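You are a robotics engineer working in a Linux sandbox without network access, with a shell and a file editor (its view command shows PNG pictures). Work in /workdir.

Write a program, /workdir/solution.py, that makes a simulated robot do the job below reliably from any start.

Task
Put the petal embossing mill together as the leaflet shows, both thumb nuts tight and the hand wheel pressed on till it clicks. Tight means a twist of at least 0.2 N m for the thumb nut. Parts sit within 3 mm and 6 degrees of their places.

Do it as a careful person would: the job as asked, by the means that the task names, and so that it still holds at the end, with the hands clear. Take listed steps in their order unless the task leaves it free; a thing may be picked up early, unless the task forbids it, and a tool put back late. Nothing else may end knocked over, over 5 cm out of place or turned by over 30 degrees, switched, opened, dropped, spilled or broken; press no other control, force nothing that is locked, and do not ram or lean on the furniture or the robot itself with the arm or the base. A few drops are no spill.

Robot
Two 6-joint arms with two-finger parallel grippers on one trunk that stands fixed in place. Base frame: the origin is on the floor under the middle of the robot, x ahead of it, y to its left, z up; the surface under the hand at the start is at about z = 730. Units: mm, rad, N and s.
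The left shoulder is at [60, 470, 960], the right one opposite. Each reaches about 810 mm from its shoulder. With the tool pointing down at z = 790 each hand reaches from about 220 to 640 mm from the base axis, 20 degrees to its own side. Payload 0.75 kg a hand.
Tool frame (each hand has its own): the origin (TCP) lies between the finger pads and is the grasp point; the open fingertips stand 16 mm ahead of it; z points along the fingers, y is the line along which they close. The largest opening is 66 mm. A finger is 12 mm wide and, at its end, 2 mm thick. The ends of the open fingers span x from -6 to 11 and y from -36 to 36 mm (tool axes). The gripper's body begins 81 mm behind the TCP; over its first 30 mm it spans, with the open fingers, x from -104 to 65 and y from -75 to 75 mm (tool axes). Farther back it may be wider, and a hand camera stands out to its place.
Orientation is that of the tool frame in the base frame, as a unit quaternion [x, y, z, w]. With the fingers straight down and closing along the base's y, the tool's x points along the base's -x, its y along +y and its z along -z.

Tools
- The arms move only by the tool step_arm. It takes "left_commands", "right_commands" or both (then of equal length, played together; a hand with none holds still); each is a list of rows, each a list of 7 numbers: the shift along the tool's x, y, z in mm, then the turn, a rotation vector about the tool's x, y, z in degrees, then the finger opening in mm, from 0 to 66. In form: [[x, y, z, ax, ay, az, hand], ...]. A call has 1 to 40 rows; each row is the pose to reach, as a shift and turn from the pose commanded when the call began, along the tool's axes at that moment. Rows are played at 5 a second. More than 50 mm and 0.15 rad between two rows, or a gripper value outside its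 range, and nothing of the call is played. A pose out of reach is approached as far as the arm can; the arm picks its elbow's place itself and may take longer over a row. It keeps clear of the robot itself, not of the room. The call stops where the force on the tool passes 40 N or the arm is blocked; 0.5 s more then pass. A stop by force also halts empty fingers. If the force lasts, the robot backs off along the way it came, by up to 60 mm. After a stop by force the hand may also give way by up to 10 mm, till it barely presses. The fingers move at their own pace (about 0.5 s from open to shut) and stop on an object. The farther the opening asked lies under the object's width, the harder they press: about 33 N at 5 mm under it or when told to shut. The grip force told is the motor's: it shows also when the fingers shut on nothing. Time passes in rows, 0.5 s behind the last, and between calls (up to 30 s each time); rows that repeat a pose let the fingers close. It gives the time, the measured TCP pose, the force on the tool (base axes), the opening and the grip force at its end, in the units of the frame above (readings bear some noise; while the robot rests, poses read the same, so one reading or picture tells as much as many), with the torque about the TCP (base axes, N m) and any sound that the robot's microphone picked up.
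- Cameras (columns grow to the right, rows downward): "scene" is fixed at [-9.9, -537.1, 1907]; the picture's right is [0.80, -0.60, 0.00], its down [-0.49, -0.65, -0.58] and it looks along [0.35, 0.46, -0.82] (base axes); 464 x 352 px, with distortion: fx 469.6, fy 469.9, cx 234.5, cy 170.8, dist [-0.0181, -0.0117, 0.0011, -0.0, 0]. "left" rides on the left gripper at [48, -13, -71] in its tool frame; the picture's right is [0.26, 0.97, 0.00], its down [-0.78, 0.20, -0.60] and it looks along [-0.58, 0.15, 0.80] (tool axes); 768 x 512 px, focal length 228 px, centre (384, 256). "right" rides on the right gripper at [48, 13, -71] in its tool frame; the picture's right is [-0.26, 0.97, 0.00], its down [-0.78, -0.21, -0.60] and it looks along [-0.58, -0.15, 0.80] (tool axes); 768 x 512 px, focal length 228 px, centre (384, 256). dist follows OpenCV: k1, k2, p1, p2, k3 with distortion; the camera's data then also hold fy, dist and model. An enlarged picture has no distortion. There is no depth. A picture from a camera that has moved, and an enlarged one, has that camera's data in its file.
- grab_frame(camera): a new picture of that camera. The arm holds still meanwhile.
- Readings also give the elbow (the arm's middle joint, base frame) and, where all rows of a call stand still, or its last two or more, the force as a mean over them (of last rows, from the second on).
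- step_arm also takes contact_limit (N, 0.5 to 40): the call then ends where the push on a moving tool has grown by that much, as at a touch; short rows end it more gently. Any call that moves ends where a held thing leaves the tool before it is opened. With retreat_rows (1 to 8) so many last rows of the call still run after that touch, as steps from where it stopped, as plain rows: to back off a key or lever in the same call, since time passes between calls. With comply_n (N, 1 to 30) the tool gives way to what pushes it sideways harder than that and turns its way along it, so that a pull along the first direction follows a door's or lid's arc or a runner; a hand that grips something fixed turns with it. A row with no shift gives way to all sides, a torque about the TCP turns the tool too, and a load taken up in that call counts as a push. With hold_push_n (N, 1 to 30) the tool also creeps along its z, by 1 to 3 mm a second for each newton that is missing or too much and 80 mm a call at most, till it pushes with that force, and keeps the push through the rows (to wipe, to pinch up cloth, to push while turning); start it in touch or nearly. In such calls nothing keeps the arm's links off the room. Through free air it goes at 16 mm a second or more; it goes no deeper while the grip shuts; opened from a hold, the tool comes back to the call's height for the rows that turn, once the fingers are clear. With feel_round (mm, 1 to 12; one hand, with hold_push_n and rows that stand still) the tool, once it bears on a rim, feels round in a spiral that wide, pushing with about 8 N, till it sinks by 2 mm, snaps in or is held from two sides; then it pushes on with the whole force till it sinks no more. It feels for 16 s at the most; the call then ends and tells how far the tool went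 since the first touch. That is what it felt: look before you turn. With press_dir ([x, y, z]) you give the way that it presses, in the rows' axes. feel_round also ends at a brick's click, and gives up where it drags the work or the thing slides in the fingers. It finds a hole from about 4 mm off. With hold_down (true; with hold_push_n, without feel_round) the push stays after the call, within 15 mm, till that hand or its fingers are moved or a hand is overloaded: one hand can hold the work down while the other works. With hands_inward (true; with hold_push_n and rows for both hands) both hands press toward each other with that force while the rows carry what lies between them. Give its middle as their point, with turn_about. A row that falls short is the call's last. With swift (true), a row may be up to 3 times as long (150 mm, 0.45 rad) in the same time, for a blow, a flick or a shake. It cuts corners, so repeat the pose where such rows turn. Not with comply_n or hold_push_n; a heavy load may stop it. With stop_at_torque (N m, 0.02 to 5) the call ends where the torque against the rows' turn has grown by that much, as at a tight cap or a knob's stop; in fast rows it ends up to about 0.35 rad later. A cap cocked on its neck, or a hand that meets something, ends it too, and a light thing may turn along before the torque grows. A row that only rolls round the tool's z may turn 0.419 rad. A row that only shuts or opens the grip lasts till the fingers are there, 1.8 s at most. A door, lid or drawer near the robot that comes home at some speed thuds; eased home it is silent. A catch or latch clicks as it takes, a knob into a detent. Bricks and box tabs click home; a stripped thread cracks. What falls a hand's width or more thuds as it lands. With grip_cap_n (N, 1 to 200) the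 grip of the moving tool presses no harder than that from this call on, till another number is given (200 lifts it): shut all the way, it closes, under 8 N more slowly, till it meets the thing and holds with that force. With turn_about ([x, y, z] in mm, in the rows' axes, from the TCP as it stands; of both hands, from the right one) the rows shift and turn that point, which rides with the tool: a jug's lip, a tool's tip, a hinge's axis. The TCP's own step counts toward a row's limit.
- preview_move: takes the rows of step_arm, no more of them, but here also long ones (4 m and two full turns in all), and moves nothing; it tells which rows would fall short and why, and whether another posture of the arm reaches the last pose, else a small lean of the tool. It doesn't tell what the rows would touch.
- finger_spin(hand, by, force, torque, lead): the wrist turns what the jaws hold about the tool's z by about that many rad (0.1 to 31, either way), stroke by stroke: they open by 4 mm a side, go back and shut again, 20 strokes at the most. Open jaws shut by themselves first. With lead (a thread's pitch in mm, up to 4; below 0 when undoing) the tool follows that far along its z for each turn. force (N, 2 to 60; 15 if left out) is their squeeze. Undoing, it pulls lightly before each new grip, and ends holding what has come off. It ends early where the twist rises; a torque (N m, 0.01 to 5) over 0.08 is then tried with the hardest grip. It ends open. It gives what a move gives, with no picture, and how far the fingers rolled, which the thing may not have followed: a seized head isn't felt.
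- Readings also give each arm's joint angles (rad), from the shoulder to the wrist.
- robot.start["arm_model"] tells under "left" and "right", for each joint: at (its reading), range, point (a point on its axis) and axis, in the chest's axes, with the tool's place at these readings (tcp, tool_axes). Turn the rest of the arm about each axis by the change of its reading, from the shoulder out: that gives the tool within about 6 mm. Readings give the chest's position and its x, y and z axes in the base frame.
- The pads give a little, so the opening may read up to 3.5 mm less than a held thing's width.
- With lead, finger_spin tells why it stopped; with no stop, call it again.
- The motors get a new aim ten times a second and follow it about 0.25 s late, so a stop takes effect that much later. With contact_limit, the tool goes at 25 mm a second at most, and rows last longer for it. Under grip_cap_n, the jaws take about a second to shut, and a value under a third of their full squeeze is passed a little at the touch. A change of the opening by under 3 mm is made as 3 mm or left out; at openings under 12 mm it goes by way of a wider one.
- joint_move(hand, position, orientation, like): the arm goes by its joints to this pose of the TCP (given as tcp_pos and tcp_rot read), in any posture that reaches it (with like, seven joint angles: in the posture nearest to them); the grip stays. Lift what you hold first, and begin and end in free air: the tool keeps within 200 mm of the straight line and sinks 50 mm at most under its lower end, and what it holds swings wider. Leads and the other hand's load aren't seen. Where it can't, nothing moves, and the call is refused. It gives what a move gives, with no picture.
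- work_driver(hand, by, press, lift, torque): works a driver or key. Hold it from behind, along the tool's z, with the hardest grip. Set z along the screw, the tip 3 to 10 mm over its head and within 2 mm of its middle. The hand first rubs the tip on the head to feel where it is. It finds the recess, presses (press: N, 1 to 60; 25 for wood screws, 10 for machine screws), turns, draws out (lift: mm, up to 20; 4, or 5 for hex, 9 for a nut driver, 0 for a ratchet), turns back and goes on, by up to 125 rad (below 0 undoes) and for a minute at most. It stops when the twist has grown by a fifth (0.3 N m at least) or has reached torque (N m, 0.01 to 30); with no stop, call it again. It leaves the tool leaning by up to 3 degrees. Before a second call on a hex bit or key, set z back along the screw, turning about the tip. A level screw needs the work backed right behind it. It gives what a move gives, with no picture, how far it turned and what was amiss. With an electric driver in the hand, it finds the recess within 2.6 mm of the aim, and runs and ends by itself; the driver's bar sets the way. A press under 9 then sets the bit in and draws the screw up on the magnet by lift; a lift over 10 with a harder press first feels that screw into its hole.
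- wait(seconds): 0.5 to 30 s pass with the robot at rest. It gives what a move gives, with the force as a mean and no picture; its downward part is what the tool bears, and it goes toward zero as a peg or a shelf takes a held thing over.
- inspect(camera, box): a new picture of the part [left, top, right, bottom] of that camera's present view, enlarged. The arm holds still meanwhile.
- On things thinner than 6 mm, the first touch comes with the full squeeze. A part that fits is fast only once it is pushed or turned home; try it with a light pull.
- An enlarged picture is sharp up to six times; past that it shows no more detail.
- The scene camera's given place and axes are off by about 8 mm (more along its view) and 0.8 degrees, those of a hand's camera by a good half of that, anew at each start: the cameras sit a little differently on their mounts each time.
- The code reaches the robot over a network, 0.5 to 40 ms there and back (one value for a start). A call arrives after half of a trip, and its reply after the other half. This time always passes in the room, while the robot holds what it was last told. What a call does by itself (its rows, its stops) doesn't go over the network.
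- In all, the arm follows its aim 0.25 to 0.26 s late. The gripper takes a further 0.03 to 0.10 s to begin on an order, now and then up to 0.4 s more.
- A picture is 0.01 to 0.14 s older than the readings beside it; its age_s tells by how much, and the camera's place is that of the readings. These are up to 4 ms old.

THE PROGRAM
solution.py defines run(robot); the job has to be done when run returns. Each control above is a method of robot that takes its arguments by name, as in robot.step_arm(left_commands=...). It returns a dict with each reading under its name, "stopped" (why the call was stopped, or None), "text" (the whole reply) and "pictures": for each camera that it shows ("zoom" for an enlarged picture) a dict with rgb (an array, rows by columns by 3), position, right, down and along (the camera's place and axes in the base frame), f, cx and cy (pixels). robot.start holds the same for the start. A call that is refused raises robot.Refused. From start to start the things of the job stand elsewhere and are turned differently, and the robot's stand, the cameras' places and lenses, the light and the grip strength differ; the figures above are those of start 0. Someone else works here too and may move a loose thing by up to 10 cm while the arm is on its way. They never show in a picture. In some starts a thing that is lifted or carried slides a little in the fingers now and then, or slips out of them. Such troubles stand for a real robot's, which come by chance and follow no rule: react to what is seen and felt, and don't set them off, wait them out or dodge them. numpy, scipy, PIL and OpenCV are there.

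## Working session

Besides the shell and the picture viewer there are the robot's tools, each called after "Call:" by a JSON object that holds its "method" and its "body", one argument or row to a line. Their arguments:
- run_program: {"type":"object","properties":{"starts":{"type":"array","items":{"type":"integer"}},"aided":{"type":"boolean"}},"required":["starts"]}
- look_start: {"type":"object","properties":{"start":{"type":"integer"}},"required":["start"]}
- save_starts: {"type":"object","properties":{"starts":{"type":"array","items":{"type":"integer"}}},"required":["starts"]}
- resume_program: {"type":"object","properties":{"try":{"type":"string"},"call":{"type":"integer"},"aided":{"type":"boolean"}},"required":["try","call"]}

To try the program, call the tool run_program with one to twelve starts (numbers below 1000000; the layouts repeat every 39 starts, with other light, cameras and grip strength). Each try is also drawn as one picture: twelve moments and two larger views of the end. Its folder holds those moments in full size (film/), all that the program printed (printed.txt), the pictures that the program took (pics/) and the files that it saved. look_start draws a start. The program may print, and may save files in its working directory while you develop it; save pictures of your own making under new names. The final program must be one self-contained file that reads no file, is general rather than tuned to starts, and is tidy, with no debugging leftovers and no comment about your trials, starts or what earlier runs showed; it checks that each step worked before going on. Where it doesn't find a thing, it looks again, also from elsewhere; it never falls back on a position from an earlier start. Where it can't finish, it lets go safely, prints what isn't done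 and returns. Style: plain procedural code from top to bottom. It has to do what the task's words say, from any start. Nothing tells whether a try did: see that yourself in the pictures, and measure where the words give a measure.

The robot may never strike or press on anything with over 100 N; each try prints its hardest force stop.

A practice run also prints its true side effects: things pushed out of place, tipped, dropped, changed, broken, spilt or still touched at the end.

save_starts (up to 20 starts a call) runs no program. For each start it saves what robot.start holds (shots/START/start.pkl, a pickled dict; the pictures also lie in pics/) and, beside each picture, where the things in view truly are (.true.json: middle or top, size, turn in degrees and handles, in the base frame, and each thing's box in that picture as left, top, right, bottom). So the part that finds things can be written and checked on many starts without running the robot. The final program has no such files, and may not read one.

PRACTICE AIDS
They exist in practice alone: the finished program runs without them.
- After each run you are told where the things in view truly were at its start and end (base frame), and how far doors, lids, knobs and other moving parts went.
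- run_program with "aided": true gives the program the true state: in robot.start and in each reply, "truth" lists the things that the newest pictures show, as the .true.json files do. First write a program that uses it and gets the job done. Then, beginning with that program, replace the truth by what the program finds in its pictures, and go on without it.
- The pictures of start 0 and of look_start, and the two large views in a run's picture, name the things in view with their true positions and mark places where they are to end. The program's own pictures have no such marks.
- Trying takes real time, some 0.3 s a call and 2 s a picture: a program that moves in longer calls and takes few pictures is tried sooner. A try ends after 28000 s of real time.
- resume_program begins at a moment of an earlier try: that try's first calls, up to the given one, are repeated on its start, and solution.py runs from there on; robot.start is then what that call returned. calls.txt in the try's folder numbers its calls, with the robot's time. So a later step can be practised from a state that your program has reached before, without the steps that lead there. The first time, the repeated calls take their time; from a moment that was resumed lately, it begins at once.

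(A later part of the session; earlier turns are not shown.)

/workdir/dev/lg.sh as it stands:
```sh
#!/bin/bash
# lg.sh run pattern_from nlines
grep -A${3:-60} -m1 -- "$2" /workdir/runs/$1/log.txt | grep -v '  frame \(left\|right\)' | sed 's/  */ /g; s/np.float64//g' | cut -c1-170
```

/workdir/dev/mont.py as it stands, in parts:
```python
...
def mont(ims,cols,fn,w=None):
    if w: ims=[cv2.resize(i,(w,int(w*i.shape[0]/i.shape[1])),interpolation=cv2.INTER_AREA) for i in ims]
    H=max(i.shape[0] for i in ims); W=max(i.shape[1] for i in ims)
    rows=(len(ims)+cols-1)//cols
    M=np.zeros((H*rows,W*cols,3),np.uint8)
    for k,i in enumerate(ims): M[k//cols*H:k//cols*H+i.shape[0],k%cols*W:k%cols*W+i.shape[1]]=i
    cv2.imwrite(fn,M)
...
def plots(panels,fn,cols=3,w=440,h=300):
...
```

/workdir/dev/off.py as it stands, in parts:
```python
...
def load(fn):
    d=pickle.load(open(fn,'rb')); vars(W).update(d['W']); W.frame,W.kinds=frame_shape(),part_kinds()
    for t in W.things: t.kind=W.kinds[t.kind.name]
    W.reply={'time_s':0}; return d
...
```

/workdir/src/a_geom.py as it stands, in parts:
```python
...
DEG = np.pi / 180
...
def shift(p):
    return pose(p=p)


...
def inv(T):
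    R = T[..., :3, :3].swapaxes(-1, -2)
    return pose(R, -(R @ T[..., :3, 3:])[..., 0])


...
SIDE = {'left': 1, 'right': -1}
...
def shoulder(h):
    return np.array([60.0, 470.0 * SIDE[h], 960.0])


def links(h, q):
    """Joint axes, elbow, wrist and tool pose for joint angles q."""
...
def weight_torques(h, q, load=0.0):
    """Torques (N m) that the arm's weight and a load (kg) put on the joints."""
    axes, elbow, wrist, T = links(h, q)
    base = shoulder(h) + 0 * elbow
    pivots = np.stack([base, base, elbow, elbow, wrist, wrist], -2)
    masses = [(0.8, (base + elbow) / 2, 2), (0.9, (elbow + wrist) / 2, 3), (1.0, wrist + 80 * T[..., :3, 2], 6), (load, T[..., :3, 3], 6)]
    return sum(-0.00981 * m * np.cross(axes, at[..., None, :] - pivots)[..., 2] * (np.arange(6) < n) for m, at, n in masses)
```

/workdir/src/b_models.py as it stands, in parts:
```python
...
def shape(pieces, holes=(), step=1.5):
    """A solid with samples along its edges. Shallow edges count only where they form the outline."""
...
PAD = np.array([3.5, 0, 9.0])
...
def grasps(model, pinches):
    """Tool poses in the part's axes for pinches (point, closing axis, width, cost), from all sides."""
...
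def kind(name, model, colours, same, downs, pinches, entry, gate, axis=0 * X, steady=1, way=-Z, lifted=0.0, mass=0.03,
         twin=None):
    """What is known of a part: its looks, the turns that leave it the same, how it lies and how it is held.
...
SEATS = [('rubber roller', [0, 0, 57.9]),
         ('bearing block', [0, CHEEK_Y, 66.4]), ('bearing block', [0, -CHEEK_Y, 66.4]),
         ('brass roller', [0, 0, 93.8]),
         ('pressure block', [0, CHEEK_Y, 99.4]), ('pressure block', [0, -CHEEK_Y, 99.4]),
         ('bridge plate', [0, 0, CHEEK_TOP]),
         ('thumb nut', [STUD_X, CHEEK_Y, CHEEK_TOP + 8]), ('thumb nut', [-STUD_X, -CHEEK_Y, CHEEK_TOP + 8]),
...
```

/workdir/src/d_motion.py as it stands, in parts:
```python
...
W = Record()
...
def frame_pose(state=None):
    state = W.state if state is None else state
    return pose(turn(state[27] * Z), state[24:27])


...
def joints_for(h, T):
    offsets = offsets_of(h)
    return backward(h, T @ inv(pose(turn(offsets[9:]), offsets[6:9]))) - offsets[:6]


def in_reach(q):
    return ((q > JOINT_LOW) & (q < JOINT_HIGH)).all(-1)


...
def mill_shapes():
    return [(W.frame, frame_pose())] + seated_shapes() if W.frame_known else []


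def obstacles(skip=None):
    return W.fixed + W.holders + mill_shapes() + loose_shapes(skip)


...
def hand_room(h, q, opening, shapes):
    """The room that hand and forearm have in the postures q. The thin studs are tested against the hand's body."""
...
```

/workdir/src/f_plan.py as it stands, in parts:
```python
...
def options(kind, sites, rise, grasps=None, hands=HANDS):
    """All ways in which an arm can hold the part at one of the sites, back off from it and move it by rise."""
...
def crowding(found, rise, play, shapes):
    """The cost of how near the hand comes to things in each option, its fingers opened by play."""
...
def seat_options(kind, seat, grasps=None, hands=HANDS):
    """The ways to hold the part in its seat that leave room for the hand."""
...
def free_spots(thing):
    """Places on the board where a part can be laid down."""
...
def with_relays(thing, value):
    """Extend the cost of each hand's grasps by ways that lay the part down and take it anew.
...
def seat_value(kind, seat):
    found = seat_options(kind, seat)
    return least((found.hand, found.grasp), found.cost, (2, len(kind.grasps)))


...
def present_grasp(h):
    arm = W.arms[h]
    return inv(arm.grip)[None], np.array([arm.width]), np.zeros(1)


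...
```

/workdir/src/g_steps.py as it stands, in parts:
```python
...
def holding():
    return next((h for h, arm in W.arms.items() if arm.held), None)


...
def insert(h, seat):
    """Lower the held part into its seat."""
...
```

```bash
cd /workdir; cat > /tmp/t.py <<'E'
import sys; sys.path.insert(0,'/workdir/dev')
from off import *
def jac(h,q):
    axes,elbow,wrist,T=links(h,q); s=shoulder(h)
    return np.r_[np.cross(axes,T[:3,3]-np.array([s,s,elbow,elbow,wrist,wrist])).T/1000,axes.T]
for run in ('013_start0','013_start7','013_start12'):
  D=pickle.load(open(f'/workdir/runs/{run}/drives.pkl','rb'))
  for hh in SIDE:
    A=[];B=[];I=[]
    for d in D:
        h,q=d['h'],d['q']
        if h!=hh: continue
        M=np.linalg.inv(jac(h,q).T)[:3]; tw=weight_torques(h,q,0)
        A.append(np.c_[-M*(d['aim']-q)/DEG,(M*tw)[:,[1,2,4]]]); B.append(d['force']); I.append(d)
    if len(A)<20: continue
    A=np.array(A);B=np.array(B)
    x=np.linalg.lstsq(A.reshape(-1,A.shape[2]),B.ravel(),rcond=None)[0]; print(run,hh,len(A),x,(A@x-B).std().round(2),B.std().round(2))
D=pickle.load(open(f'/workdir/runs/013_start0/drives.pkl','rb'))
for d in D[-12:]: print(d['t'],d['way'],(d['aim']-d['q'])/DEG,(d['goal']-d['q'])/DEG,d['force'],weight_torques(d['h'],d['q'],d['mass'])[[1,2]])
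E
python /tmp/t.py
```

```text
013_start0 left 49 [ 2.49  1.15  2.25 -0.91 -3.96  0.95 -0.28 -0.41  0.22] 3.53 5.25
013_start0 right 38 [ 2.17  1.38  3.16 -3.25 -4.48  2.55 -0.26 -0.43 -0.75] 3.42 7.2
013_start7 left 58 [ 1.34  0.56  2.18 -3.48 -4.73 -2.07 -0.28 -0.5  -4.04] 4.38 6.4
013_start7 right 64 [ 1.35  0.95  2.4  -3.37 -2.57  0.19 -0.3  -0.41 -0.29] 4.28 5.72
013_start12 left 74 [ 1.74  1.65  2.67 -2.32 -2.04 -0.23 -0.35 -0.31 -1.04] 3.37 7.43
405.5 [ 1. -1. -1.  1.  1. -1.] [ 0.15 -2.85 -0.39 -0.13 -0.13 -0.19] [-0.06 -0.04  0.22 -0.01 -0.27 -0.13] [-0.7 -2.3 -6.9] [8.48 3.23]
406.3 [-1  1  1 -1 -1  1] [-0.21 -0.1   0.08  0.06  0.01 -0.01] [-0.13  0.26 -0.43  0.39  0.29 -0.12] [3.6 2.5 5. ] [8.44 3.16]
407.0 [-1.  1.  1. -1. -1.  1.] [-0.15 -0.12 -0.08  0.06  0.08 -0.03] [ 0.01  0.09 -0.34  0.16  0.19 -0.06] [3.2 3.1 5.2] [8.45 3.12]
407.8 [-1.  1.  1. -1. -1.  1.] [-0.1  -0.19  0.14 -0.18 -0.08  0.03] [ 0.06  0.02 -0.11 -0.09  0.03 -0.01] [3.3 3.2 4.5] [8.46 3.08]
420.0 [-1. -1.  1.  1. -1. -1.] [-0.1  -4.    0.22 -0.22 -0.87 -0.  ] [ 0.06 -0.06  0.08 -0.24  0.06  0.14] [23.2 24.3 -5.9] [13.16  5.94]
420.8 [ 1  1  1 -1 -1  1] [ 0.21 -0.79 -0.19 -0.28 -0.36  0.25] [ 0.04 -0.09 -0.33 -0.32  0.55  0.21] [-1.6 -0.6  1.4] [13.17  5.92]
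421.6 [-1. -1. -1.  1.  1. -1.] [-0.14 -4.78 -0.9   0.01 -0.15  0.11] [ 0.02 -0.85 -0.32 -0.02  0.68  0.25] [  3.1   3.2 -12.8] [13.18  5.92]
422.4 [ 1  1  1 -1 -1  1] [ 0.05 -1.   -0.2   0.02 -0.15 -0.03] [-0.16 -0.22 -0.04  0.26  0.26 -0.25] [-6.2 -6.6 -0.3] [13.17  5.92]
423.2 [-1. -1. -1.  1.  1. -1.] [-0.14 -5.18 -0.94  0.18 -0.19 -0.08] [ 0.   -0.89 -0.16  0.16  0.28 -0.09] [  7.4   7.7 -13.3] [13.18  5.92]
424.0 [ 1  1  1 -1 -1  1] [ 0.1  -1.22 -0.33  0.13 -0.02 -0.19] [ 0.03 -0.24 -0.14  0.14  0.16 -0.19] [3.8 2.3 0. ] [13.17  5.91]
424.8 [-1. -1. -1.  1.  1. -1.] [-0.11 -5.53 -0.38 -0.13 -0.64 -0.14] [ 0.04 -0.88  0.49 -0.24 -0.34 -0.09] [  7.1   8.5 -14.7] [13.18  5.93]
425.6 [ 1  1  1 -1 -1  1] [ 0.16 -1.34 -0.15 -0.24 -0.22  0.09] [ 0.07 -0.22  0.13 -0.31 -0.14  0.21] [ 8.1  7.9 -0.1] [13.17  5.91]
```

```bash
cd /workdir; cat > /tmp/t.py <<'E'
import sys; sys.path.insert(0,'/workdir/dev')
from off import *
from mont import *
P=[]
for j in (1,2,4):
  C={k:([],[]) for k in ('up','down','stuck')}
  for run in ('013_start0','013_start7','013_start12'):
    D=pickle.load(open(f'/workdir/runs/{run}/drives.pkl','rb'))
    for a,d in zip(D,D[1:]):
        if a['h']!=d['h'] or d['t']-a['t']>1.0: continue
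        dq=(d['q']-a['q'])[j]/DEG; tw=weight_torques(d['h'],d['q'],d['mass'])[j]
        k='up' if dq<-0.15 else 'down' if dq>0.15 else 'stuck'
        C[k][0].append(tw); C[k][1].append((d['aim']-d['q'])[j]/DEG)
  P.append((f'j{j} blue neg, red pos, green stuck',[(x,y,1) for x,y in C.values()]))
plots(P,'/tmp/m.jpg',w=520,h=460)
E
python /tmp/t.py
```

```text
(no output)
```

View /tmp/m.jpg

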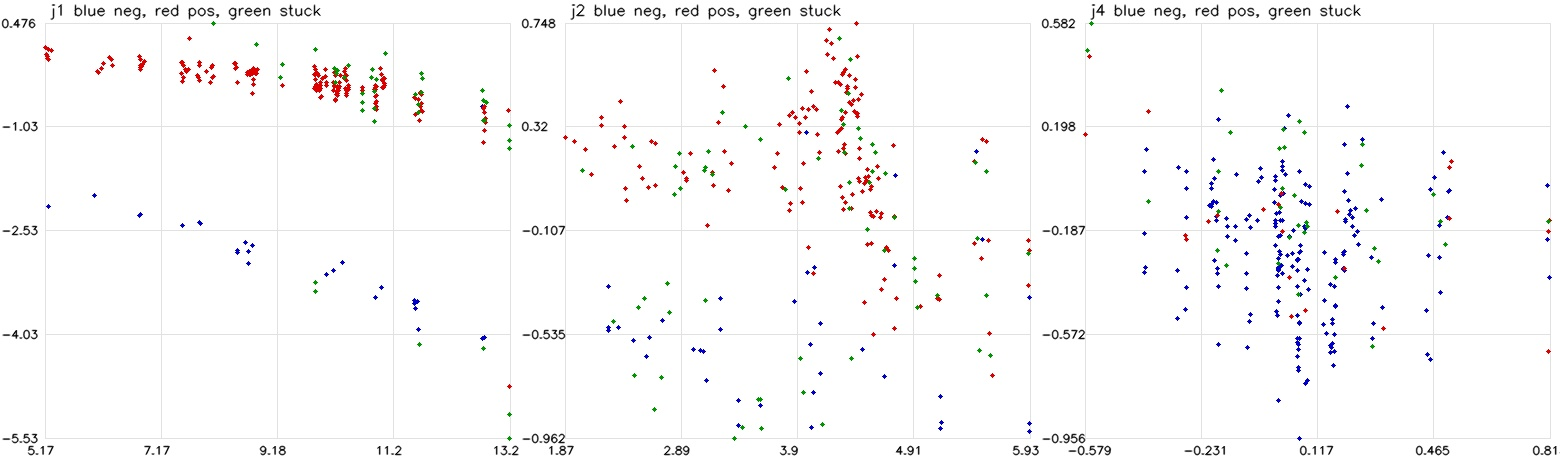

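```bash
cd /workdir; dev/lg.sh 013_start7 "bring 0.13" 14; dev/lg.sh 013_start12 "===== 5" 50 | grep -v "arrive\|advance"; python - <<'E'
import sys; sys.path.insert(0,'dev')
from mont import *
import glob,os
fs=sorted(glob.glob('runs/013_start7/pics/*.png'),key=lambda f:int(os.path.basename(f).split('_')[0]))
sh=sorted(glob.glob('runs/013_start7/show*.jpg'))
mont([cv2.imread(f) for f in fs[-2:]+sh[-2:]],2,'/tmp/m.jpg',w=700)
E
```

```text
[ 405.9 665] bring 0.13 tool z [-0.01 -0.26 -0.97] x [-0. 0.97 -0.26] q [ 0.78 0.85 0.9 0.18 1.23 -0.8 ]
[ 409.8 674] show 116 v110 frame 0.88
[ 409.8 674] frame seen False
[ 409.8 674] show 117 v109 grip 0.89
[ 409.8 674] grip 0.89 [-0.01 -0.05 0.04] [-0.3 0.04 0.03] opening 55.40
[ 409.8 674] TROUBLE the frame is not to be seen
[ 411.1 676] bring 0.13 tool z [-0.01 -0.26 -0.96] x [-0. 0.97 -0.26] q [ 0.78 0.85 0.89 0.18 1.24 -0.81]
[ 412.0 680] show 118 v112 frame 0.89
[ 412.0 680] frame seen False
[ 412.0 680] show 119 v111 grip 0.82
[ 412.0 680] grip 0.82 [-0.46 -0.47 -1.23] [ 1.44 1.23 -1.16] opening 55.40
[ 412.0 680] TROUBLE the frame is not to be seen
[ 413.3 682] bring 0.14 tool z [ 0.01 -0.28 -0.96] x [ 0.02 0.96 -0.28] q [ 0.78 0.82 0.96 0.18 1.17 -0.83]
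[ 414.7 686] show 120 v114 frame 0.91
[ 414.7 686] frame seen False
[ 278.7 481] ===== 5 pressure block
[ 278.7 482] direct pressure block ('left', (1.5990980004100397)) seat [0.91 1.2 ]
[ 278.7 482] pick plan left 1.60 width 19.10 tool z [ 0. 0. -1.] x [0.78 0.63 0. ] q [ 1.09 0.77 1.43 -0. 0.93 -1.47]
[ 288.1 493] show 89 v84 again 0.00 0.00
[ 289.4 496] TROUBLE the pressure block is not where it was
[ 292.9 503] show 90 v87 pressur 0.83 0.83
[ 292.9 503] settle [301, 240] [(0.81), (0.7)]
[ 292.9 503] found pressure block [320.46 -29.31 745.87] up [-0. 0.01 1. ] yaw -112.24
[ 292.9 504] direct pressure block ('left', (1.513858247895725)) seat [0.91 1.2 ]
[ 292.9 504] pick plan left 1.51 width 19.10 tool z [ 0.01 0. -1. ] x [0.38 0.93 0. ] q [ 1.1 1. 0.95 -0.01 1.17 -0.95]
[ 298.4 510] show 91 v88 again 0.85 0.85
[ 298.4 510] settle [608, 448] [(0.83), (0.68)]
[ 298.4 510] seen again [-0.14 0.25 -0.09] [-0.48 0.32 -0. ]
[ 300.1 513] show 92 v89 again 0.81 0.81
[ 300.1 514] settle [882, 609] [(0.7), (0.59)]
[ 300.1 514] seen again [0.09 0.09 0.46] [ 0.29 -0.13 -0.02]
[ 304.4 519] gripped 17.60 of 19.10 33.20
[ 306.1 523] show 93 v90 grip 0.69
[ 306.1 523] grip 0.69 [ 0.05 0.26 -0.5 ] [ 0.73 0.47 -0.03] opening 17.60
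[ 306.1 524] TROUBLE there is no place to lay the pressure block down
[ 307.9 527] TROUBLE there is no place to lay the pressure block down
[ 309.6 530] TROUBLE there is no place to lay the pressure block down
```

View /tmp/m.jpg

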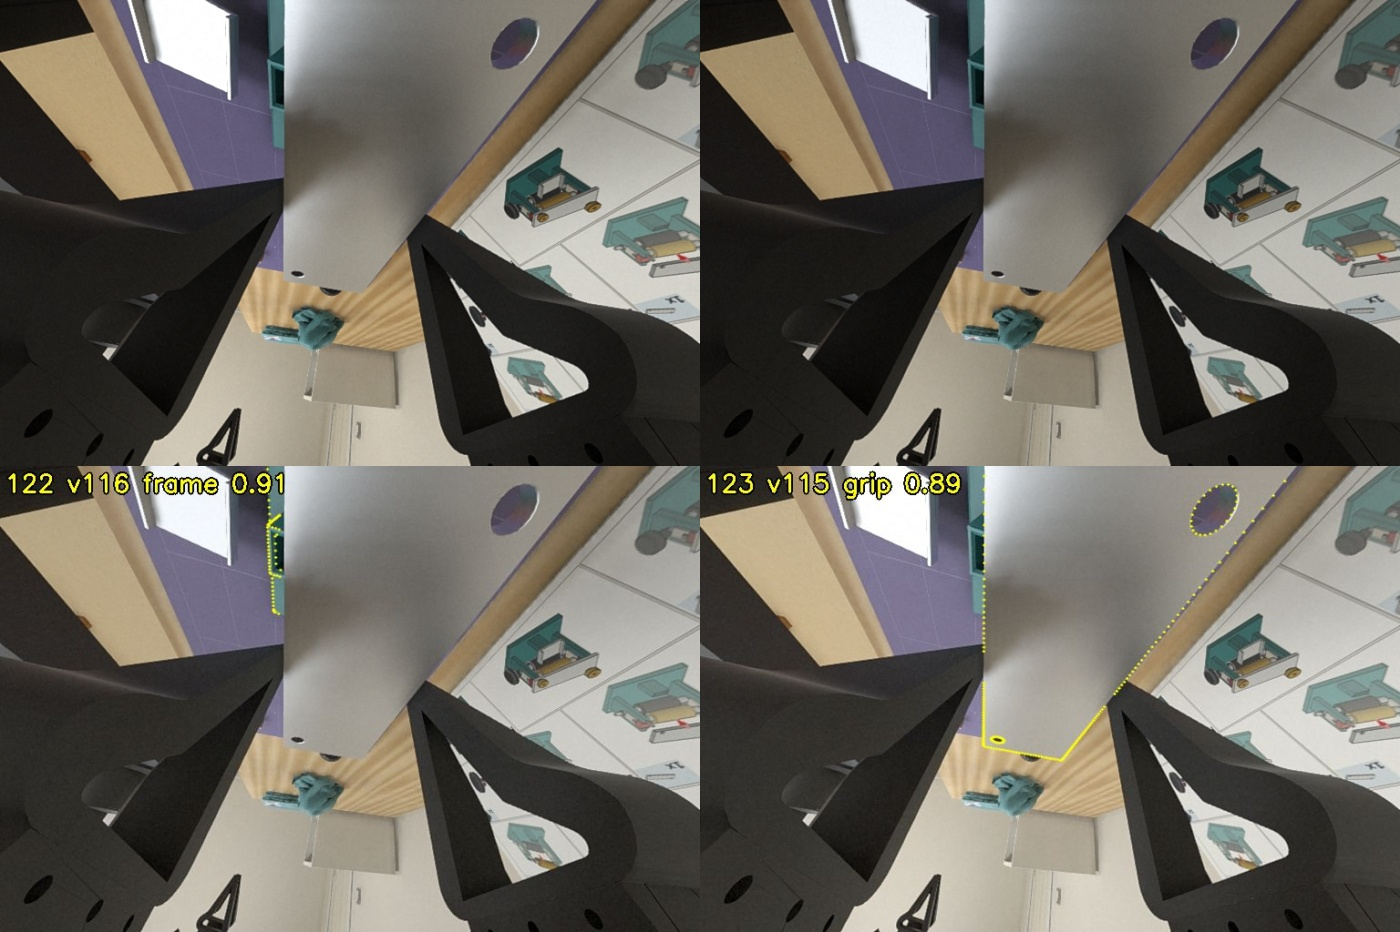

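```bash
cd /workdir; cat > /tmp/t.py <<'E'
import sys; sys.path.insert(0,'/workdir/dev')
from off import *
d=load('/workdir/runs/013_start12/state.pkl')
h=holding(); arm=W.arms[h]; th=arm.held; print(h,inv(arm.grip))
seat=shift(SEATS[5][1]); kind=th.kind
rise=-kind.way*(kind.entry+20)
f=options(kind,(frame_pose()@seat)[None],rise,present_grasp(h),[h]); print(len(f.cost),f.cost)
for s in kind.same:
    T=frame_pose()@seat@s@inv(arm.grip); q=joints_for(h,T); print(q,in_reach(q),joints_for(h,T@shift(-50*Z)),joints_for(h,shift(rise)@T))
    print([hand_room(h,q[None],o,W.fixed+mill_shapes()) for o in (19.1,26.1)])
print(crowding(f,rise,7,W.fixed+mill_shapes()))
print(free_spots(th))
rel=with_relays(th,seat_value(kind,seat))[1]
f=options(kind,rel.sites,30*Z,present_grasp(h),[h]); print(len(f.cost),np.isfinite(rel.onward).sum(),np.isfinite(rel.onward[f.site]).sum())
print(np.sort(crowding(f,30*Z,9,obstacles(th)))[:10])
for m,T in W.holders: print(m.low,m.high,T[:3,3])
E
python /tmp/t.py
```

```text
left [[-1.    0.   -0.    0.14]
 [ 0.    1.    0.   -0.32]
 [ 0.    0.   -1.   15.43]
 [ 0.    0.    0.    1.  ]]
2 [0.1 0.2]
[ 0.91  0.92  0.78 -0.    1.44  0.82] True [ 0.92  0.91  0.64 -0.    1.59  0.82] [ 0.91  0.91  0.69 -0.    1.55  0.82]
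[array([-0.23]), array([-2.25])]
[ 0.91  0.91  0.8   0.01  1.41 -2.33] True [ 0.91  0.89  0.68  0.01  1.56 -2.32] [ 0.91  0.89  0.72  0.01  1.52 -2.32]
[array([-0.43]), array([-2.36])]
[inf inf]
[[ 256.11  -39.7   739.11]
 [ 491.1   -38.26  739.11]
 [ 361.84 -159.05  739.11]
 [ 255.74   20.3   739.11]
 [ 304.64  200.6   739.11]
 [ 489.64  201.73  739.11]
 [ 358.91  320.94  739.11]
 [ 255.38   80.3   739.11]]
132 286 132
[inf inf inf inf inf inf inf inf inf inf]
[-13.   -56.15   0.  ] [13.   56.15 25.11] [289.98 362.02 739.11]
[-13.   -52.12   0.  ] [13.   52.12 11.58] [470.49 352.52 739.11]
[-13.   -14.61   0.  ] [13.   14.61 40.42] [ 450.53 -253.77  739.11]
[-13.   -50.26   0.  ] [13.   50.26 25.91] [ 292.68 -210.    739.11]
[ -8.63 -15.36   0.  ] [10.15 15.95 24.  ] [ 471.56 -128.54  739.11]
```

```bash
cd /workdir; dev/lg.sh 013_start12 "seen again \[0.09 0.09" 12; cat > /tmp/t.py <<'E'
import sys; sys.path.insert(0,'/workdir/dev')
from off import *
d=load('/workdir/runs/013_start12/state.pkl')
h=holding(); arm=W.arms[h]; th=arm.held
seat=shift(SEATS[5][1]); kind=th.kind
f=seat_options(kind,seat)
for i in np.argsort(f.cost)[:25]: 
    G=kind.grasps[f.grasp[i]]; print(f.hand[i],round(f.cost[i],2),f.width[i],(G@shift(PAD))[:3,3],G[:3,2],f.T[i][:3,0])
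E
python /tmp/t.py
```

```text
[ 300.1 514] seen again [0.09 0.09 0.46] [ 0.29 -0.13 -0.02]
[ 301.8 515] arrive [0.29 0.51 0.37] [0.38 0.32 0.08]
[ 302.6 516] advance [ 0.02 -0.02 -6. ] miss [ 0.99 -3.33 4.26] [-0.54 -0.16 0.08] force [-11.2 20.4 3.5]
[ 303.3 517] advance [ 0.02 -0.02 -6. ] miss [ 0.82 -4.19 4.3 ] [-0.77 -0.29 0.02] force [-8.8 16.6 5.3]
[ 304.4 519] gripped 17.60 of 19.10 33.20
[ 306.1 523] show 93 v90 grip 0.69
[ 306.1 523] grip 0.69 [ 0.05 0.26 -0.5 ] [ 0.73 0.47 -0.03] opening 17.60
[ 306.1 524] TROUBLE there is no place to lay the pressure block down
[ 307.9 527] TROUBLE there is no place to lay the pressure block down
[ 309.6 530] TROUBLE there is no place to lay the pressure block down
0 0.91 19.1 [ 0.   0.  11.5] [ 0.  0. -1.] [-1.   -0.01 -0.  ]
0 0.91 19.1 [ 0.   0.  11.5] [-0.  0. -1.] [-1.   -0.01 -0.  ]
0 0.95 19.1 [ 0.   0.  11.5] [-0.13  0.   -0.99] [-0.99 -0.01 -0.13]
0 0.95 19.1 [ 0.   0.  11.5] [ 0.13  0.   -0.99] [-0.99 -0.01 -0.13]
0 0.98 19.1 [ 0.   0.  11.5] [-0.  0. -1.] [ 1.    0.01 -0.  ]
0 0.98 19.1 [ 0.   0.  11.5] [ 0.  0. -1.] [ 1.    0.01 -0.  ]
0 1.01 19.1 [ 0.   0.  11.5] [-0.13  0.   -0.99] [0.99 0.01 0.13]
0 1.01 19.1 [ 0.   0.  11.5] [ 0.13  0.   -0.99] [0.99 0.01 0.13]
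0 1.2 19.1 [ 0.   0.  11.5] [ 0.26  0.   -0.97] [0.97 0.01 0.26]
0 1.2 19.1 [ 0.   0.  11.5] [-0.26  0.   -0.97] [0.97 0.01 0.26]
1 1.2 19.1 [ 0.   0.  11.5] [ 0.26  0.   -0.97] [0.97 0.01 0.26]
1 1.2 19.1 [ 0.   0.  11.5] [-0.26  0.   -0.97] [0.97 0.01 0.26]
1 1.21 19.1 [ 0.   0.  11.5] [-0.26  0.   -0.97] [-0.97 -0.01 -0.26]
1 1.21 19.1 [ 0.   0.  11.5] [ 0.26  0.   -0.97] [-0.97 -0.01 -0.26]
0 1.22 19.1 [ 0.   0.  11.5] [-0.26  0.   -0.97] [-0.97 -0.01 -0.26]
0 1.22 19.1 [ 0.   0.  11.5] [ 0.26  0.   -0.97] [-0.97 -0.01 -0.26]
0 1.39 19.1 [ 0.   0.  11.5] [ 0.38  0.   -0.92] [0.92 0.01 0.38]
0 1.39 19.1 [ 0.   0.  11.5] [-0.38  0.   -0.92] [0.92 0.01 0.38]
1 1.39 19.1 [ 0.   0.  11.5] [-0.38  0.   -0.92] [0.92 0.01 0.38]
1 1.39 19.1 [ 0.   0.  11.5] [ 0.38  0.   -0.92] [0.92 0.01 0.38]
1 1.51 19.1 [ 0.   0.  11.5] [-0.87  0.   -0.5 ] [0.5  0.   0.87]
1 1.51 19.1 [ 0.   0.  11.5] [ 0.87  0.   -0.5 ] [0.5  0.   0.87]
0 1.51 19.1 [ 0.   0.  11.5] [-0.87  0.   -0.5 ] [0.5  0.   0.87]
0 1.51 19.1 [ 0.   0.  11.5] [ 0.87  0.   -0.5 ] [0.5  0.   0.87]
1 1.56 19.1 [ 0.   0.  11.5] [-0.5   0.   -0.87] [0.87 0.01 0.5 ]
```

```bash
cd /workdir; cat > /tmp/t.py <<'E'
import sys; sys.path.insert(0,'/workdir/dev')
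from off import *
D=pickle.load(open(f'/workdir/runs/013_start12/drives.pkl','rb'))
def pr(D):
  for a,d in zip(D,D[1:]): print(d['t'],d['learn'],d['way'].astype(int),'aim-goal',(d['aim']-d['goal'])/DEG,'dgoal',((d['goal']-a['goal'])/DEG)[[1,2,4]],'q-goal',((d['q']-d['goal'])/DEG)[[1,2,4]],d['force'])
pr(D[-5:]); print()
pr([d for d in D if 169<d['t']<177])
print(); pr([d for d in D if 185<d['t']<196])
E
python /tmp/t.py; grep -h advance runs/013_start*/log.txt | sed 's/.*miss \[//; s/\].*//' | awk '{l=sqrt($1*$1+$2*$2); printf "%.1f/%.1f ", l,$3} END{print ""}'
```

```text
301.1 0.0 [ 1  1 -1  1 -1 -1] aim-goal [ 0.21 -0.5  -0.73  0.09 -0.69 -0.03] dgoal [  8.59  -4.75 -24.88] q-goal [-0.01 -0.12 -0.26] [-9.1 19.7  3.1]
301.8 0.9 [-1  1  1 -1 -1  1] aim-goal [-0.09 -0.5   0.52 -0.29 -0.68  0.19] dgoal [ 0.6  0.4 -0.3] q-goal [-0.31  0.7  -0.87] [ 2.  -4.9  4.2]
302.6 0.0 [-1  1  1 -1 -1  1] aim-goal [-0.16 -0.22 -0.02 -0.19 -0.14  0.15] dgoal [ 0.59  0.03 -0.63] q-goal [ 0.06  0.76 -0.26] [-11.2  20.4   3.5]
303.3 0.0 [-1  1  1 -1 -1  1] aim-goal [-0.16 -0.22 -0.02 -0.19 -0.14  0.15] dgoal [ 0.61  0.   -0.61] q-goal [0.13 0.61 0.07] [-8.8 16.6  5.3]

172.7 0.9 [ 1  1 -1  1 -1  1] aim-goal [ 0.28 -0.43 -0.58  0.11 -0.4   0.51] dgoal [ 0.6 -0.4 -0.3] q-goal [ 0.11 -0.33  0.09] [-8.8 21.   2.7]
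173.4 0.6 [-1 -1  1 -1  1 -1] aim-goal [-0.07 -3.31  0.38 -0.21 -0.05  0.02] dgoal [-0.6  0.4  0.3] q-goal [-0.32  0.67 -0.22] [ 10.  -23.9  -5.6]
174.2 0.9 [ 1  1 -1  1 -1  1] aim-goal [ 0.12 -0.53 -0.29  0.36 -0.48 -0.03] dgoal [ 0.6 -0.4 -0.3] q-goal [-0.2   0.48 -0.3 ] [-7.6 20.5  3. ]
174.9 0.0 [ 1  1 -1  1 -1  1] aim-goal [ 0.18 -0.35 -0.73  0.14 -0.21 -0.  ] dgoal [ 0.72 -0.22 -0.5 ] q-goal [-0.07  0.19 -0.04] [-8.6 19.4  4.7]
175.7 0.0 [ 1  1 -1  1 -1  1] aim-goal [ 0.18 -0.35 -0.72  0.14 -0.21 -0.  ] dgoal [ 0.73 -0.25 -0.49] q-goal [ 0.07 -0.15  0.16] [-7.7 20.2  4.1]

186.7 0.0 [-1 -1  1  1 -1 -1] aim-goal [-0.14 -3.11  0.34 -0.   -0.41 -0.14] dgoal [-0.42  0.16 -0.34] q-goal [ 0.31 -0.12  0.17] [ 16.3 -24.9  -0.8]
187.5 0.9 [ 1  1  1 -1 -1  1] aim-goal [ 0.15 -0.47  0.35 -0.28 -0.4   0.1 ] dgoal [ 0.6  0.4 -0.3] q-goal [-0.16  0.31 -0.32] [ 3.9 -3.9  5.6]
188.2 0.0 [ 1  1  1 -1 -1  1] aim-goal [ 0.14 -0.32  0.07 -0.18 -0.11  0.04] dgoal [ 0.24  0.64 -0.87] q-goal [-0.09  0.09  0.16] [-6.3 10.9  2.6]
188.9 0.0 [ 1  1  1 -1 -1  1] aim-goal [ 0.14 -0.32  0.07 -0.18 -0.11  0.04] dgoal [ 0.26  0.6  -0.85] q-goal [ 0.25 -0.53  0.58] [ 3.3 -2.8  5.4]
189.6 0.0 [ 1  1  1 -1 -1  1] aim-goal [ 0.14 -0.32  0.07 -0.18 -0.11  0.04] dgoal [ 0.28  0.57 -0.84] q-goal [ 0.17 -0.46  0.52] [ 2.5 -3.4  5.7]
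190.4 0.0 [ 1  1  1 -1 -1  1] aim-goal [ 0.14 -0.33  0.07 -0.18 -0.11  0.04] dgoal [ 0.3   0.53 -0.82] q-goal [ 0.18 -0.41  0.42] [ 4.  -3.2  5. ]
191.1 0.0 [ 1  1  1 -1 -1  1] aim-goal [ 0.14 -0.33  0.07 -0.18 -0.11  0.04] dgoal [ 0.31  0.5  -0.8 ] q-goal [ 0.17 -0.39  0.42] [ 4.8 -2.8  5.5]
191.8 0.0 [ 1  1  1 -1 -1  1] aim-goal [ 0.14 -0.33  0.07 -0.18 -0.11  0.04] dgoal [ 0.33  0.46 -0.79] q-goal [ 0.18 -0.48  0.52] [ 3.1 -2.9  5.1]
192.6 0.0 [ 1  1  1 -1 -1  1] aim-goal [ 0.14 -0.33  0.07 -0.18 -0.11  0.04] dgoal [ 0.35  0.43 -0.78] q-goal [ 0.18 -0.47  0.5 ] [ 3.4 -3.3  5.7]
193.3 0.0 [ 1  1  1 -1 -1  1] aim-goal [ 0.14 -0.33  0.07 -0.17 -0.11  0.04] dgoal [ 0.37  0.4  -0.76] q-goal [ 0.13 -0.46  0.47] [ 3.5 -3.4  5.1]
194.0 0.0 [ 1  1  1 -1 -1  1] aim-goal [ 0.14 -0.33  0.07 -0.17 -0.11  0.04] dgoal [ 0.38  0.37 -0.75] q-goal [ 0.16 -0.42  0.42] [ 3.6 -3.4  5.3]
194.7 0.0 [ 1  1  1 -1 -1  1] aim-goal [ 0.14 -0.33  0.07 -0.17 -0.11  0.04] dgoal [ 0.4   0.34 -0.73] q-goal [-0.19 -0.61  0.85] [ 5.6 -6.4 13.2]
2.6/1.2 1.9/0.7 1.3/2.5 1.0/2.5 1.0/1.2 0.4/-3.2 0.3/0.1 0.8/0.5 0.4/-0.1 0.4/-0.2 1.4/-4.7 0.3/0.6 0.3/0.0 0.3/4.6 0.1/1.9 0.5/-1.2 0.4/-1.2 0.3/-1.7 0.2/-1.9 0.3/-1.9 0.2/-2.3 0.3/-1.9 0.5/-3.1 0.5/-0.2 0.4/-0.1 0.8/1.3 0.5/0.9 0.6/0.6 0.4/0.4 0.9/0.5 0.6/0.7 0.7/0.3 0.6/0.5 0.7/0.9 0.3/-3.3 1.3/0.5 0.7/0.3 0.4/0.3 0.6/0.7 0.4/-0.1 0.5/0.7 0.3/-0.1 0.2/-3.6 1.1/-0.1 1.0/-0.0 0.4/-0.4 0.5/-0.3 0.5/-0.5 0.6/-0.4 0.5/-0.4 0.6/-0.4 0.7/-0.1 0.6/-0.1 0.7/-0.1 0.8/-4.3 0.6/0.2 0.2/-0.1 0.8/-0.5 0.6/-0.2 0.5/-0.7 0.5/-0.5 0.5/-0.3 0.5/-0.8 0.5/-0.7 0.6/-1.2 0.6/-0.7 0.8/-5.1 0.6/0.2 0.7/0.2 1.4/1.4 0.9/-0.7 1.5/-4.1 1.0/0.3 0.9/0.1 0.5/0.4 0.4/0.4 0.4/0.3 0.4/-3.4 3.5/4.3 4.3/4.3 0.1/-0.2 0.5/0.2 0.3/-0.0 0.3/0.9 0.4/0.4 0.3/-3.3 2.1/1.4 2.8/1.6 0.3/0.1 0.2/-0.3 0.2/-0.3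 0.3/0.0 0.2/-0.7 0.5/-1.1 0.6/-0.4 0.7/-0.8 0.3/-0.4 0.8/-3.1 0.2/-0.1 0.7/-0.2 0.8/-0.5 0.6/-4.1 0.3/0.6 0.7/-2.0 0.9/-1.0 1.0/-0.4 1.0/-0.5 1.2/-0.9 1.1/-1.3 1.1/-1.2 1.3/-1.0 1.3/-2.8 1.9/-0.9 2.0/-1.3 0.7/3.9 0.8/-1.3 0.9/-3.7 0.8/0.5 1.0/0.9 0.7/0.8 0.3/-0.5 0.5/0.7 1.2/-3.0 0.8/1.1 1.1/1.4 0.9/0.9 0.4/-0.1 1.2/-4.8 1.9/2.0 1.3/0.3 1.0/-0.1 0.3/-2.1 0.1/-1.5 0.2/-2.6 0.7/-0.0 0.3/0.2 
```

```bash
cd /workdir; cat > /tmp/t.py <<'E'
import sys; sys.path.insert(0,'/workdir/dev')
from off import *
D=pickle.load(open(f'/workdir/runs/013_start12/drives.pkl','rb'))
K=pickle.load(open(f'/workdir/runs/013_start12/state.pkl','rb'))['kept']
for d in D:
    for k in K:
        if 0<=k['t']-d['t']<1.5 and k['hand']==d['h'] and d['learn']>0.5 and k['f']<240: print(d['t'],k['t'],(k['q']-d['q'])/DEG)
E
python /tmp/t.py; cat src/z_exp6.py; sed -n 150,175p runs/013_start12/calls.txt
```

```text
145.7 146.5 [ 0.31  0.95 -0.12 -0.71  0.08  0.75]
146.5 146.5 [ 0.02  0.08 -0.12 -0.03  0.09  0.07]
185.6 185.6 [ 0.01  0.14 -0.24 -0.04  0.11  0.07]
235.6 236.9 [-0.15  0.73  1.9   0.23 -2.49 -0.12]
235.6 236.9 [-0.15  0.73  1.9   0.24 -2.49 -0.12]
269.3 269.3 [ 0.07  0.05 -0.1  -0.02  0.05  0.2 ]


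def rec(h, r, tag):
    arm = W.arms[h]
    DATA.append(dict(tag=tag, aim=arm.aim, q=arm.q.copy(), qr=np.delete(r[h + '_joint angles'], 2), p=np.array(r[h + '_tcp_pos']), f=arm.force, m=np.array(r[h + '_wrist_torque']), t=r['time_s'], text=r['text']))
    pickle.dump(DATA, open('data.pkl', 'wb'))

def raw(h, aims, tag):
    arm = W.arms[h]
    steps = inv(forward(h, arm.aim)) @ forward(h, np.array(aims))
    rows = np.c_[steps[:, :3, 3], rotvec(steps) / DEG, np.full(len(steps), arm.fingers)]
    r = take_in(W.robot.step_arm(**{h + '_commands': rows.tolist()}))
    arm.aim = np.array(aims[-1]); rec(h, r, tag)

def jm(h, aim, tag):
    T = forward(h, aim); W.arms[h].aim = aim
    rec(h, take_in(W.robot.joint_move(hand=h, position=T[:3, 3].tolist(), like=np.insert(aim, 2, 0).tolist(), orientation=Rotation.from_matrix(T[:3, :3]).as_quat().tolist())), tag)

DATA = []
def run(robot):
    begin(robot)
    h = 'left'
    arm = W.arms[h]
    q0 = np.array([0.5, 0.6, 1.29, 0.01, 0.9, 1.3]) if robot.start['right_tcp_pos'][2] > 1040 else np.array([0.7, 0.15, 2.1, 0.5, 0.7, -1.0])
    follow(h, np.linspace(arm.q, q0, 20), 40)
    s = np.array([1, 1, 1, -1, -1, 1])
    rng = np.random.default_rng(1)
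    mid = q0 + (lead(h, q0, s) + lead(h, q0, -s)) / 2
    F = np.array([0.3, 1.2, 0.7, 0.5, 0.7, 0.3]) * DEG
    jm(h, mid - 2.5 * F * s, 'init')
    for k in list(range(-10, 13)) + list(range(11, -13, -1)):
        jm(h, mid + k / 6 * F * s, 'ramp')
    for k in range(8):
        c = mid + rng.normal(0, 0.25 * DEG, 6)
        jm(h, c - s * (F + 0.8 * DEG), 'jmback'); jm(h, c + s * F, 'jm')
    for k in range(8):
        jm(h, backward(h, shift(-2.0 * Z) @ forward(h, arm.aim)), 'down2')
    for k in range(8):
        jm(h, backward(h, shift(-6.0 * Z) @ forward(h, arm.aim)), 'down6')
150 189.6 s joint_move
151 190.4 s joint_move
152 191.1 s joint_move
153 191.8 s joint_move
154 192.6 s joint_move
155 193.3 s joint_move
156 194.0 s joint_move
157 194.7 s joint_move
158 194.7 s inspect
159 194.7 s grab_frame
160 195.9 s step_arm
161 198.0 s step_arm
162 198.0 s inspect
163 198.0 s grab_frame
164 199.3 s wait
165 210.3 s step_arm
166 215.8 s step_arm
167 215.8 s inspect
168 217.5 s step_arm
169 217.5 s grab_frame
170 218.4 s joint_move
171 219.1 s joint_move
172 219.9 s joint_move
173 220.7 s joint_move
174 221.4 s joint_move
175 222.1 s joint_move
```

```bash
cd /workdir; cat > /tmp/t.py <<'E'
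import sys; sys.path.insert(0,'/workdir/dev')
from off import *
def jac(h,q):
    axes,elbow,wrist,T=links(h,q); s=shoulder(h)
    return np.r_[np.cross(axes,T[:3,3]-np.array([s,s,elbow,elbow,wrist,wrist])).T/1000,axes.T]
for run in ('012_start0','012_start9'):
  D=pickle.load(open(f'/workdir/runs/{run}/data.pkl','rb'))
  print(run,D[0]['q'])
  for a,d in list(zip(D,D[1:]))[46:]:
    if d['tag'] in('jmback','down2'): continue
    tau=-jac('left',d['q']).T@np.r_[d['f'],d['m']]
    print(d['tag'],'daim',((d['aim']-a['aim'])/DEG)[[1,2,4]],'aim-q',((d['aim']-d['qr'])/DEG),'tau',tau)
print(D[-1]['text'][:900])
E
python /tmp/t.py
```

```text
012_start0 [ 0.69  0.12  2.07  0.52  0.74 -1.01]
ramp daim [-0.2  -0.12  0.12] aim-q [-0.08 -1.93 -0.55  0.23 -0.   -0.08] tau [-0.59 -2.83 -2.07  0.33 -0.02  0.06]
jm daim [ 3.2  2.2 -2.2] aim-q [ 0.27 -0.13  0.31 -0.16 -0.5   0.3 ] tau [ 0.73  1.56  1.9  -0.23  0.39 -0.1 ]
jm daim [ 3.2  2.2 -2.2] aim-q [ 0.28 -0.19  0.44  0.13 -0.72  0.15] tau [ 0.37  1.77  1.92 -0.3   0.27 -0.06]
jm daim [ 3.2  2.2 -2.2] aim-q [ 0.23 -0.21  0.28  0.2  -0.49  0.23] tau [ 0.48  1.85  2.16 -0.32  0.44 -0.05]
jm daim [ 3.2  2.2 -2.2] aim-q [ 0.33 -0.11  0.23 -0.25 -0.29  0.38] tau [ 0.28  1.63  1.79 -0.31  0.26 -0.06]
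jm daim [ 3.2  2.2 -2.2] aim-q [ 0.25 -0.12  0.19 -0.05 -0.39  0.07] tau [ 0.7   1.49  1.68 -0.17  0.3  -0.06]
jm daim [ 3.2  2.2 -2.2] aim-q [ 0.31 -0.16  0.31 -0.12 -0.45  0.29] tau [ 0.45  1.85  1.88 -0.3   0.29 -0.06]
jm daim [ 3.2  2.2 -2.2] aim-q [ 0.06  0.05 -0.01 -0.03  0.05  0.01] tau [ 0.57  1.58  2.16 -0.29  0.53 -0.08]
jm daim [ 3.2  2.2 -2.2] aim-q [ 0.17 -0.    0.21  0.08 -0.32  0.06] tau [ 0.32  1.76  1.85 -0.3   0.24 -0.05]
down6 daim [ 0.82  0.31 -0.97] aim-q [-0.   -0.19  0.26  0.46 -0.21 -0.39] tau [ 0.44  2.15  2.4  -0.21  0.46  0.03]
down6 daim [ 0.84  0.29 -0.96] aim-q [-0.   -0.15  0.15  0.37 -0.09 -0.43] tau [ 0.35  2.04  2.04 -0.16  0.3   0.05]
down6 daim [ 0.86  0.26 -0.95] aim-q [-0.   -0.1   0.12  0.33 -0.12 -0.34] tau [ 0.44  2.2   2.13 -0.11  0.33  0.07]
down6 daim [ 0.87  0.24 -0.93] aim-q [-0.   -0.2   0.25  0.39 -0.19 -0.47] tau [ 0.37  2.1   1.88 -0.14  0.21  0.05]
down6 daim [ 0.89  0.22 -0.92] aim-q [-0.   -0.23  0.18  0.33 -0.19 -0.26] tau [ 0.37  2.51  2.78 -0.28  0.52  0.03]
down6 daim [ 0.91  0.19 -0.9 ] aim-q [-0.   -0.12  0.03  0.39 -0.12 -0.26] tau [ 0.38  2.53  2.47 -0.23  0.36  0.05]
down6 daim [ 0.92  0.17 -0.88] aim-q [-0.   -0.17  0.2   0.33 -0.2  -0.21] tau [ 0.28  2.1   2.14 -0.22  0.31  0.02]
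down6 daim [ 0.94  0.15 -0.86] aim-q [-0.   -0.03  0.06  0.5  -0.26 -0.44] tau [ 0.38  2.06  2.09 -0.17  0.33  0.06]
012_start9 [0.49 0.57 1.26 0.03 0.93 1.29]
ramp daim [-0.2  -0.12  0.12] aim-q [-0.03 -2.88 -0.45 -0.14 -0.4   0.2 ] tau [-0.55 -4.69 -3.32 -0.04 -0.7   0.05]
jm daim [ 3.2  2.2 -2.2] aim-q [ 0.16 -0.34  0.24 -0.08 -0.21  0.18] tau [ 0.28  3.06  2.93  0.01  0.99 -0.04]
jm daim [ 3.2  2.2 -2.2] aim-q [ 0.11 -0.34  0.14 -0.14 -0.2   0.04] tau [ 0.08  3.17  3.01 -0.04  1.01 -0.02]
jm daim [ 3.2  2.2 -2.2] aim-q [ 0.17 -0.53  0.44 -0.18 -0.48  0.11] tau [0.39 2.59 2.7  0.05 0.97 0.  ]
jm daim [ 3.2  2.2 -2.2] aim-q [ 0.16 -0.32  0.22 -0.28 -0.4   0.21] tau [ 0.57  3.15  3.11  0.12  1.07 -0.01]
jm daim [ 3.2  2.2 -2.2] aim-q [ 0.08 -0.44  0.29 -0.2  -0.27  0.13] tau [ 0.24  2.95  3.07  0.    1.12 -0.01]
jm daim [ 3.2  2.2 -2.2] aim-q [ 0.2  -0.54  0.35 -0.33 -0.45  0.06] tau [ 0.19  3.09  3.06 -0.02  1.09 -0.03]
jm daim [ 3.2  2.2 -2.2] aim-q [ 0.11 -0.38  0.09 -0.18 -0.23  0.01] tau [0.35 2.55 2.62 0.07 0.95 0.  ]
jm daim [ 3.2  2.2 -2.2] aim-q [ 0.11 -0.38  0.19 -0.3  -0.31  0.06] tau [ 0.13  2.63  2.86 -0.01  1.08 -0.01]
down6 daim [ 0.45  0.43 -0.87] aim-q [ 0.11 -0.42  0.22 -0.18 -0.24  0.05] tau [ 0.47  3.32  3.01  0.07  0.95 -0.02]
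down6 daim [ 0.46  0.4  -0.86] aim-q [ 0.11 -0.36  0.33 -0.18 -0.24  0.05] tau [0.22 3.19 3.   0.03 0.97 0.  ]
down6 daim [ 0.48  0.37 -0.85] aim-q [ 0.11 -0.4   0.19 -0.18 -0.18  0.05] tau [ 0.6   2.67  2.95  0.11  1.11 -0.03]
down6 daim [ 0.49  0.35 -0.84] aim-q [ 0.05 -0.42  0.25 -0.18 -0.22  0.04] tau [0.32 2.77 2.63 0.06 0.85 0.02]
down6 daim [ 0.51  0.32 -0.83] aim-q [ 0.05 -0.48  0.23 -0.18 -0.25  0.04] tau [-0.2   3.59  3.24 -0.08  1.03 -0.  ]
down6 daim [ 0.52  0.3  -0.82] aim-q [ 0.05 -0.47  0.12 -0.17 -0.15  0.04] tau [ 0.01  3.23  3.01 -0.05  0.99 -0.03]
down6 daim [ 0.54  0.27 -0.81] aim-q [ 0.05 -0.45  0.22 -0.17 -0.16  0.04] tau [-0.14  3.7   3.41 -0.05  1.11 -0.01]
down6 daim [ 0.55  0.25 -0.8 ] aim-q [ 0.05 -0.36  0.18 -0.17 -0.27  0.04] tau [-0.58  2.98  2.96 -0.21  1.01 -0.07]
time_s: 65.3
left_tcp_pos: [561.4, 192.6, 827.9]
left_tcp_rot: [-0.385, 0.906, -0.141, 0.109]
left_ft_force: [4.2, -3.6, 4.5]
left_wrist_torque: [0.13, 0.29, 0.06]
left_opening: 66.0
left_finger_force: 0.2
left_joint angles: [0.504, 0.689, 0.0, 1.361, 0.005, 0.733, 1.302]
left_elbow: [266.9, 356.1, 1153.9]
right_tcp_pos: [287.4, -36.6, 1058.5]
right_tcp_rot: [-0.001, 1.0, -0.004, -0.002]
right_ft_force: [-0.7, 0.2, 0.7]
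right_wrist_torque: [0.01, 0.01, 0.03]
right_opening: 66.0
right_finger_force: 0.0
right_joint angles: [1.087, 0.511, 0.0, 0.838, 0.0, 1.803, 1.086]
right_elbow: [152.0, -294.0, 1192.1]
chest position: [0.1, -0.0, 959.9]
chest axes: [[1.0, 0.0, 0.0], [0.0, 1.0, 0.0], [0.0, 0.0, 1.0]]
```

```bash
cd /workdir; python - <<'E'
import sys; sys.path.insert(0,'dev')
from mont import *
mont([cv2.imread(f'runs/013_start0/show_{i:03d}.jpg') for i in (19,20,22,6,7,10,11,16,23)],3,'/tmp/m.jpg',w=480)
E
grep "show 2[3-9] " runs/013_start0/log.txt
```

```text
[ 216.3   285]   show 23 v45 hand wh 0.58 0.58
[ 228.5   302]   show 24 v47 thumb n 0.84 0.82
[ 238.4   314]   show 25 v48 again 0.72 0.72
[ 240.1   317]   show 26 v49 again 0.70 0.70
[ 246.2   327]   show 27 v50 grip 0.70
[ 250.4   337]   show 28 v52 frame 0.69
[ 250.4   337]   show 29 v51 grip 0.76
```

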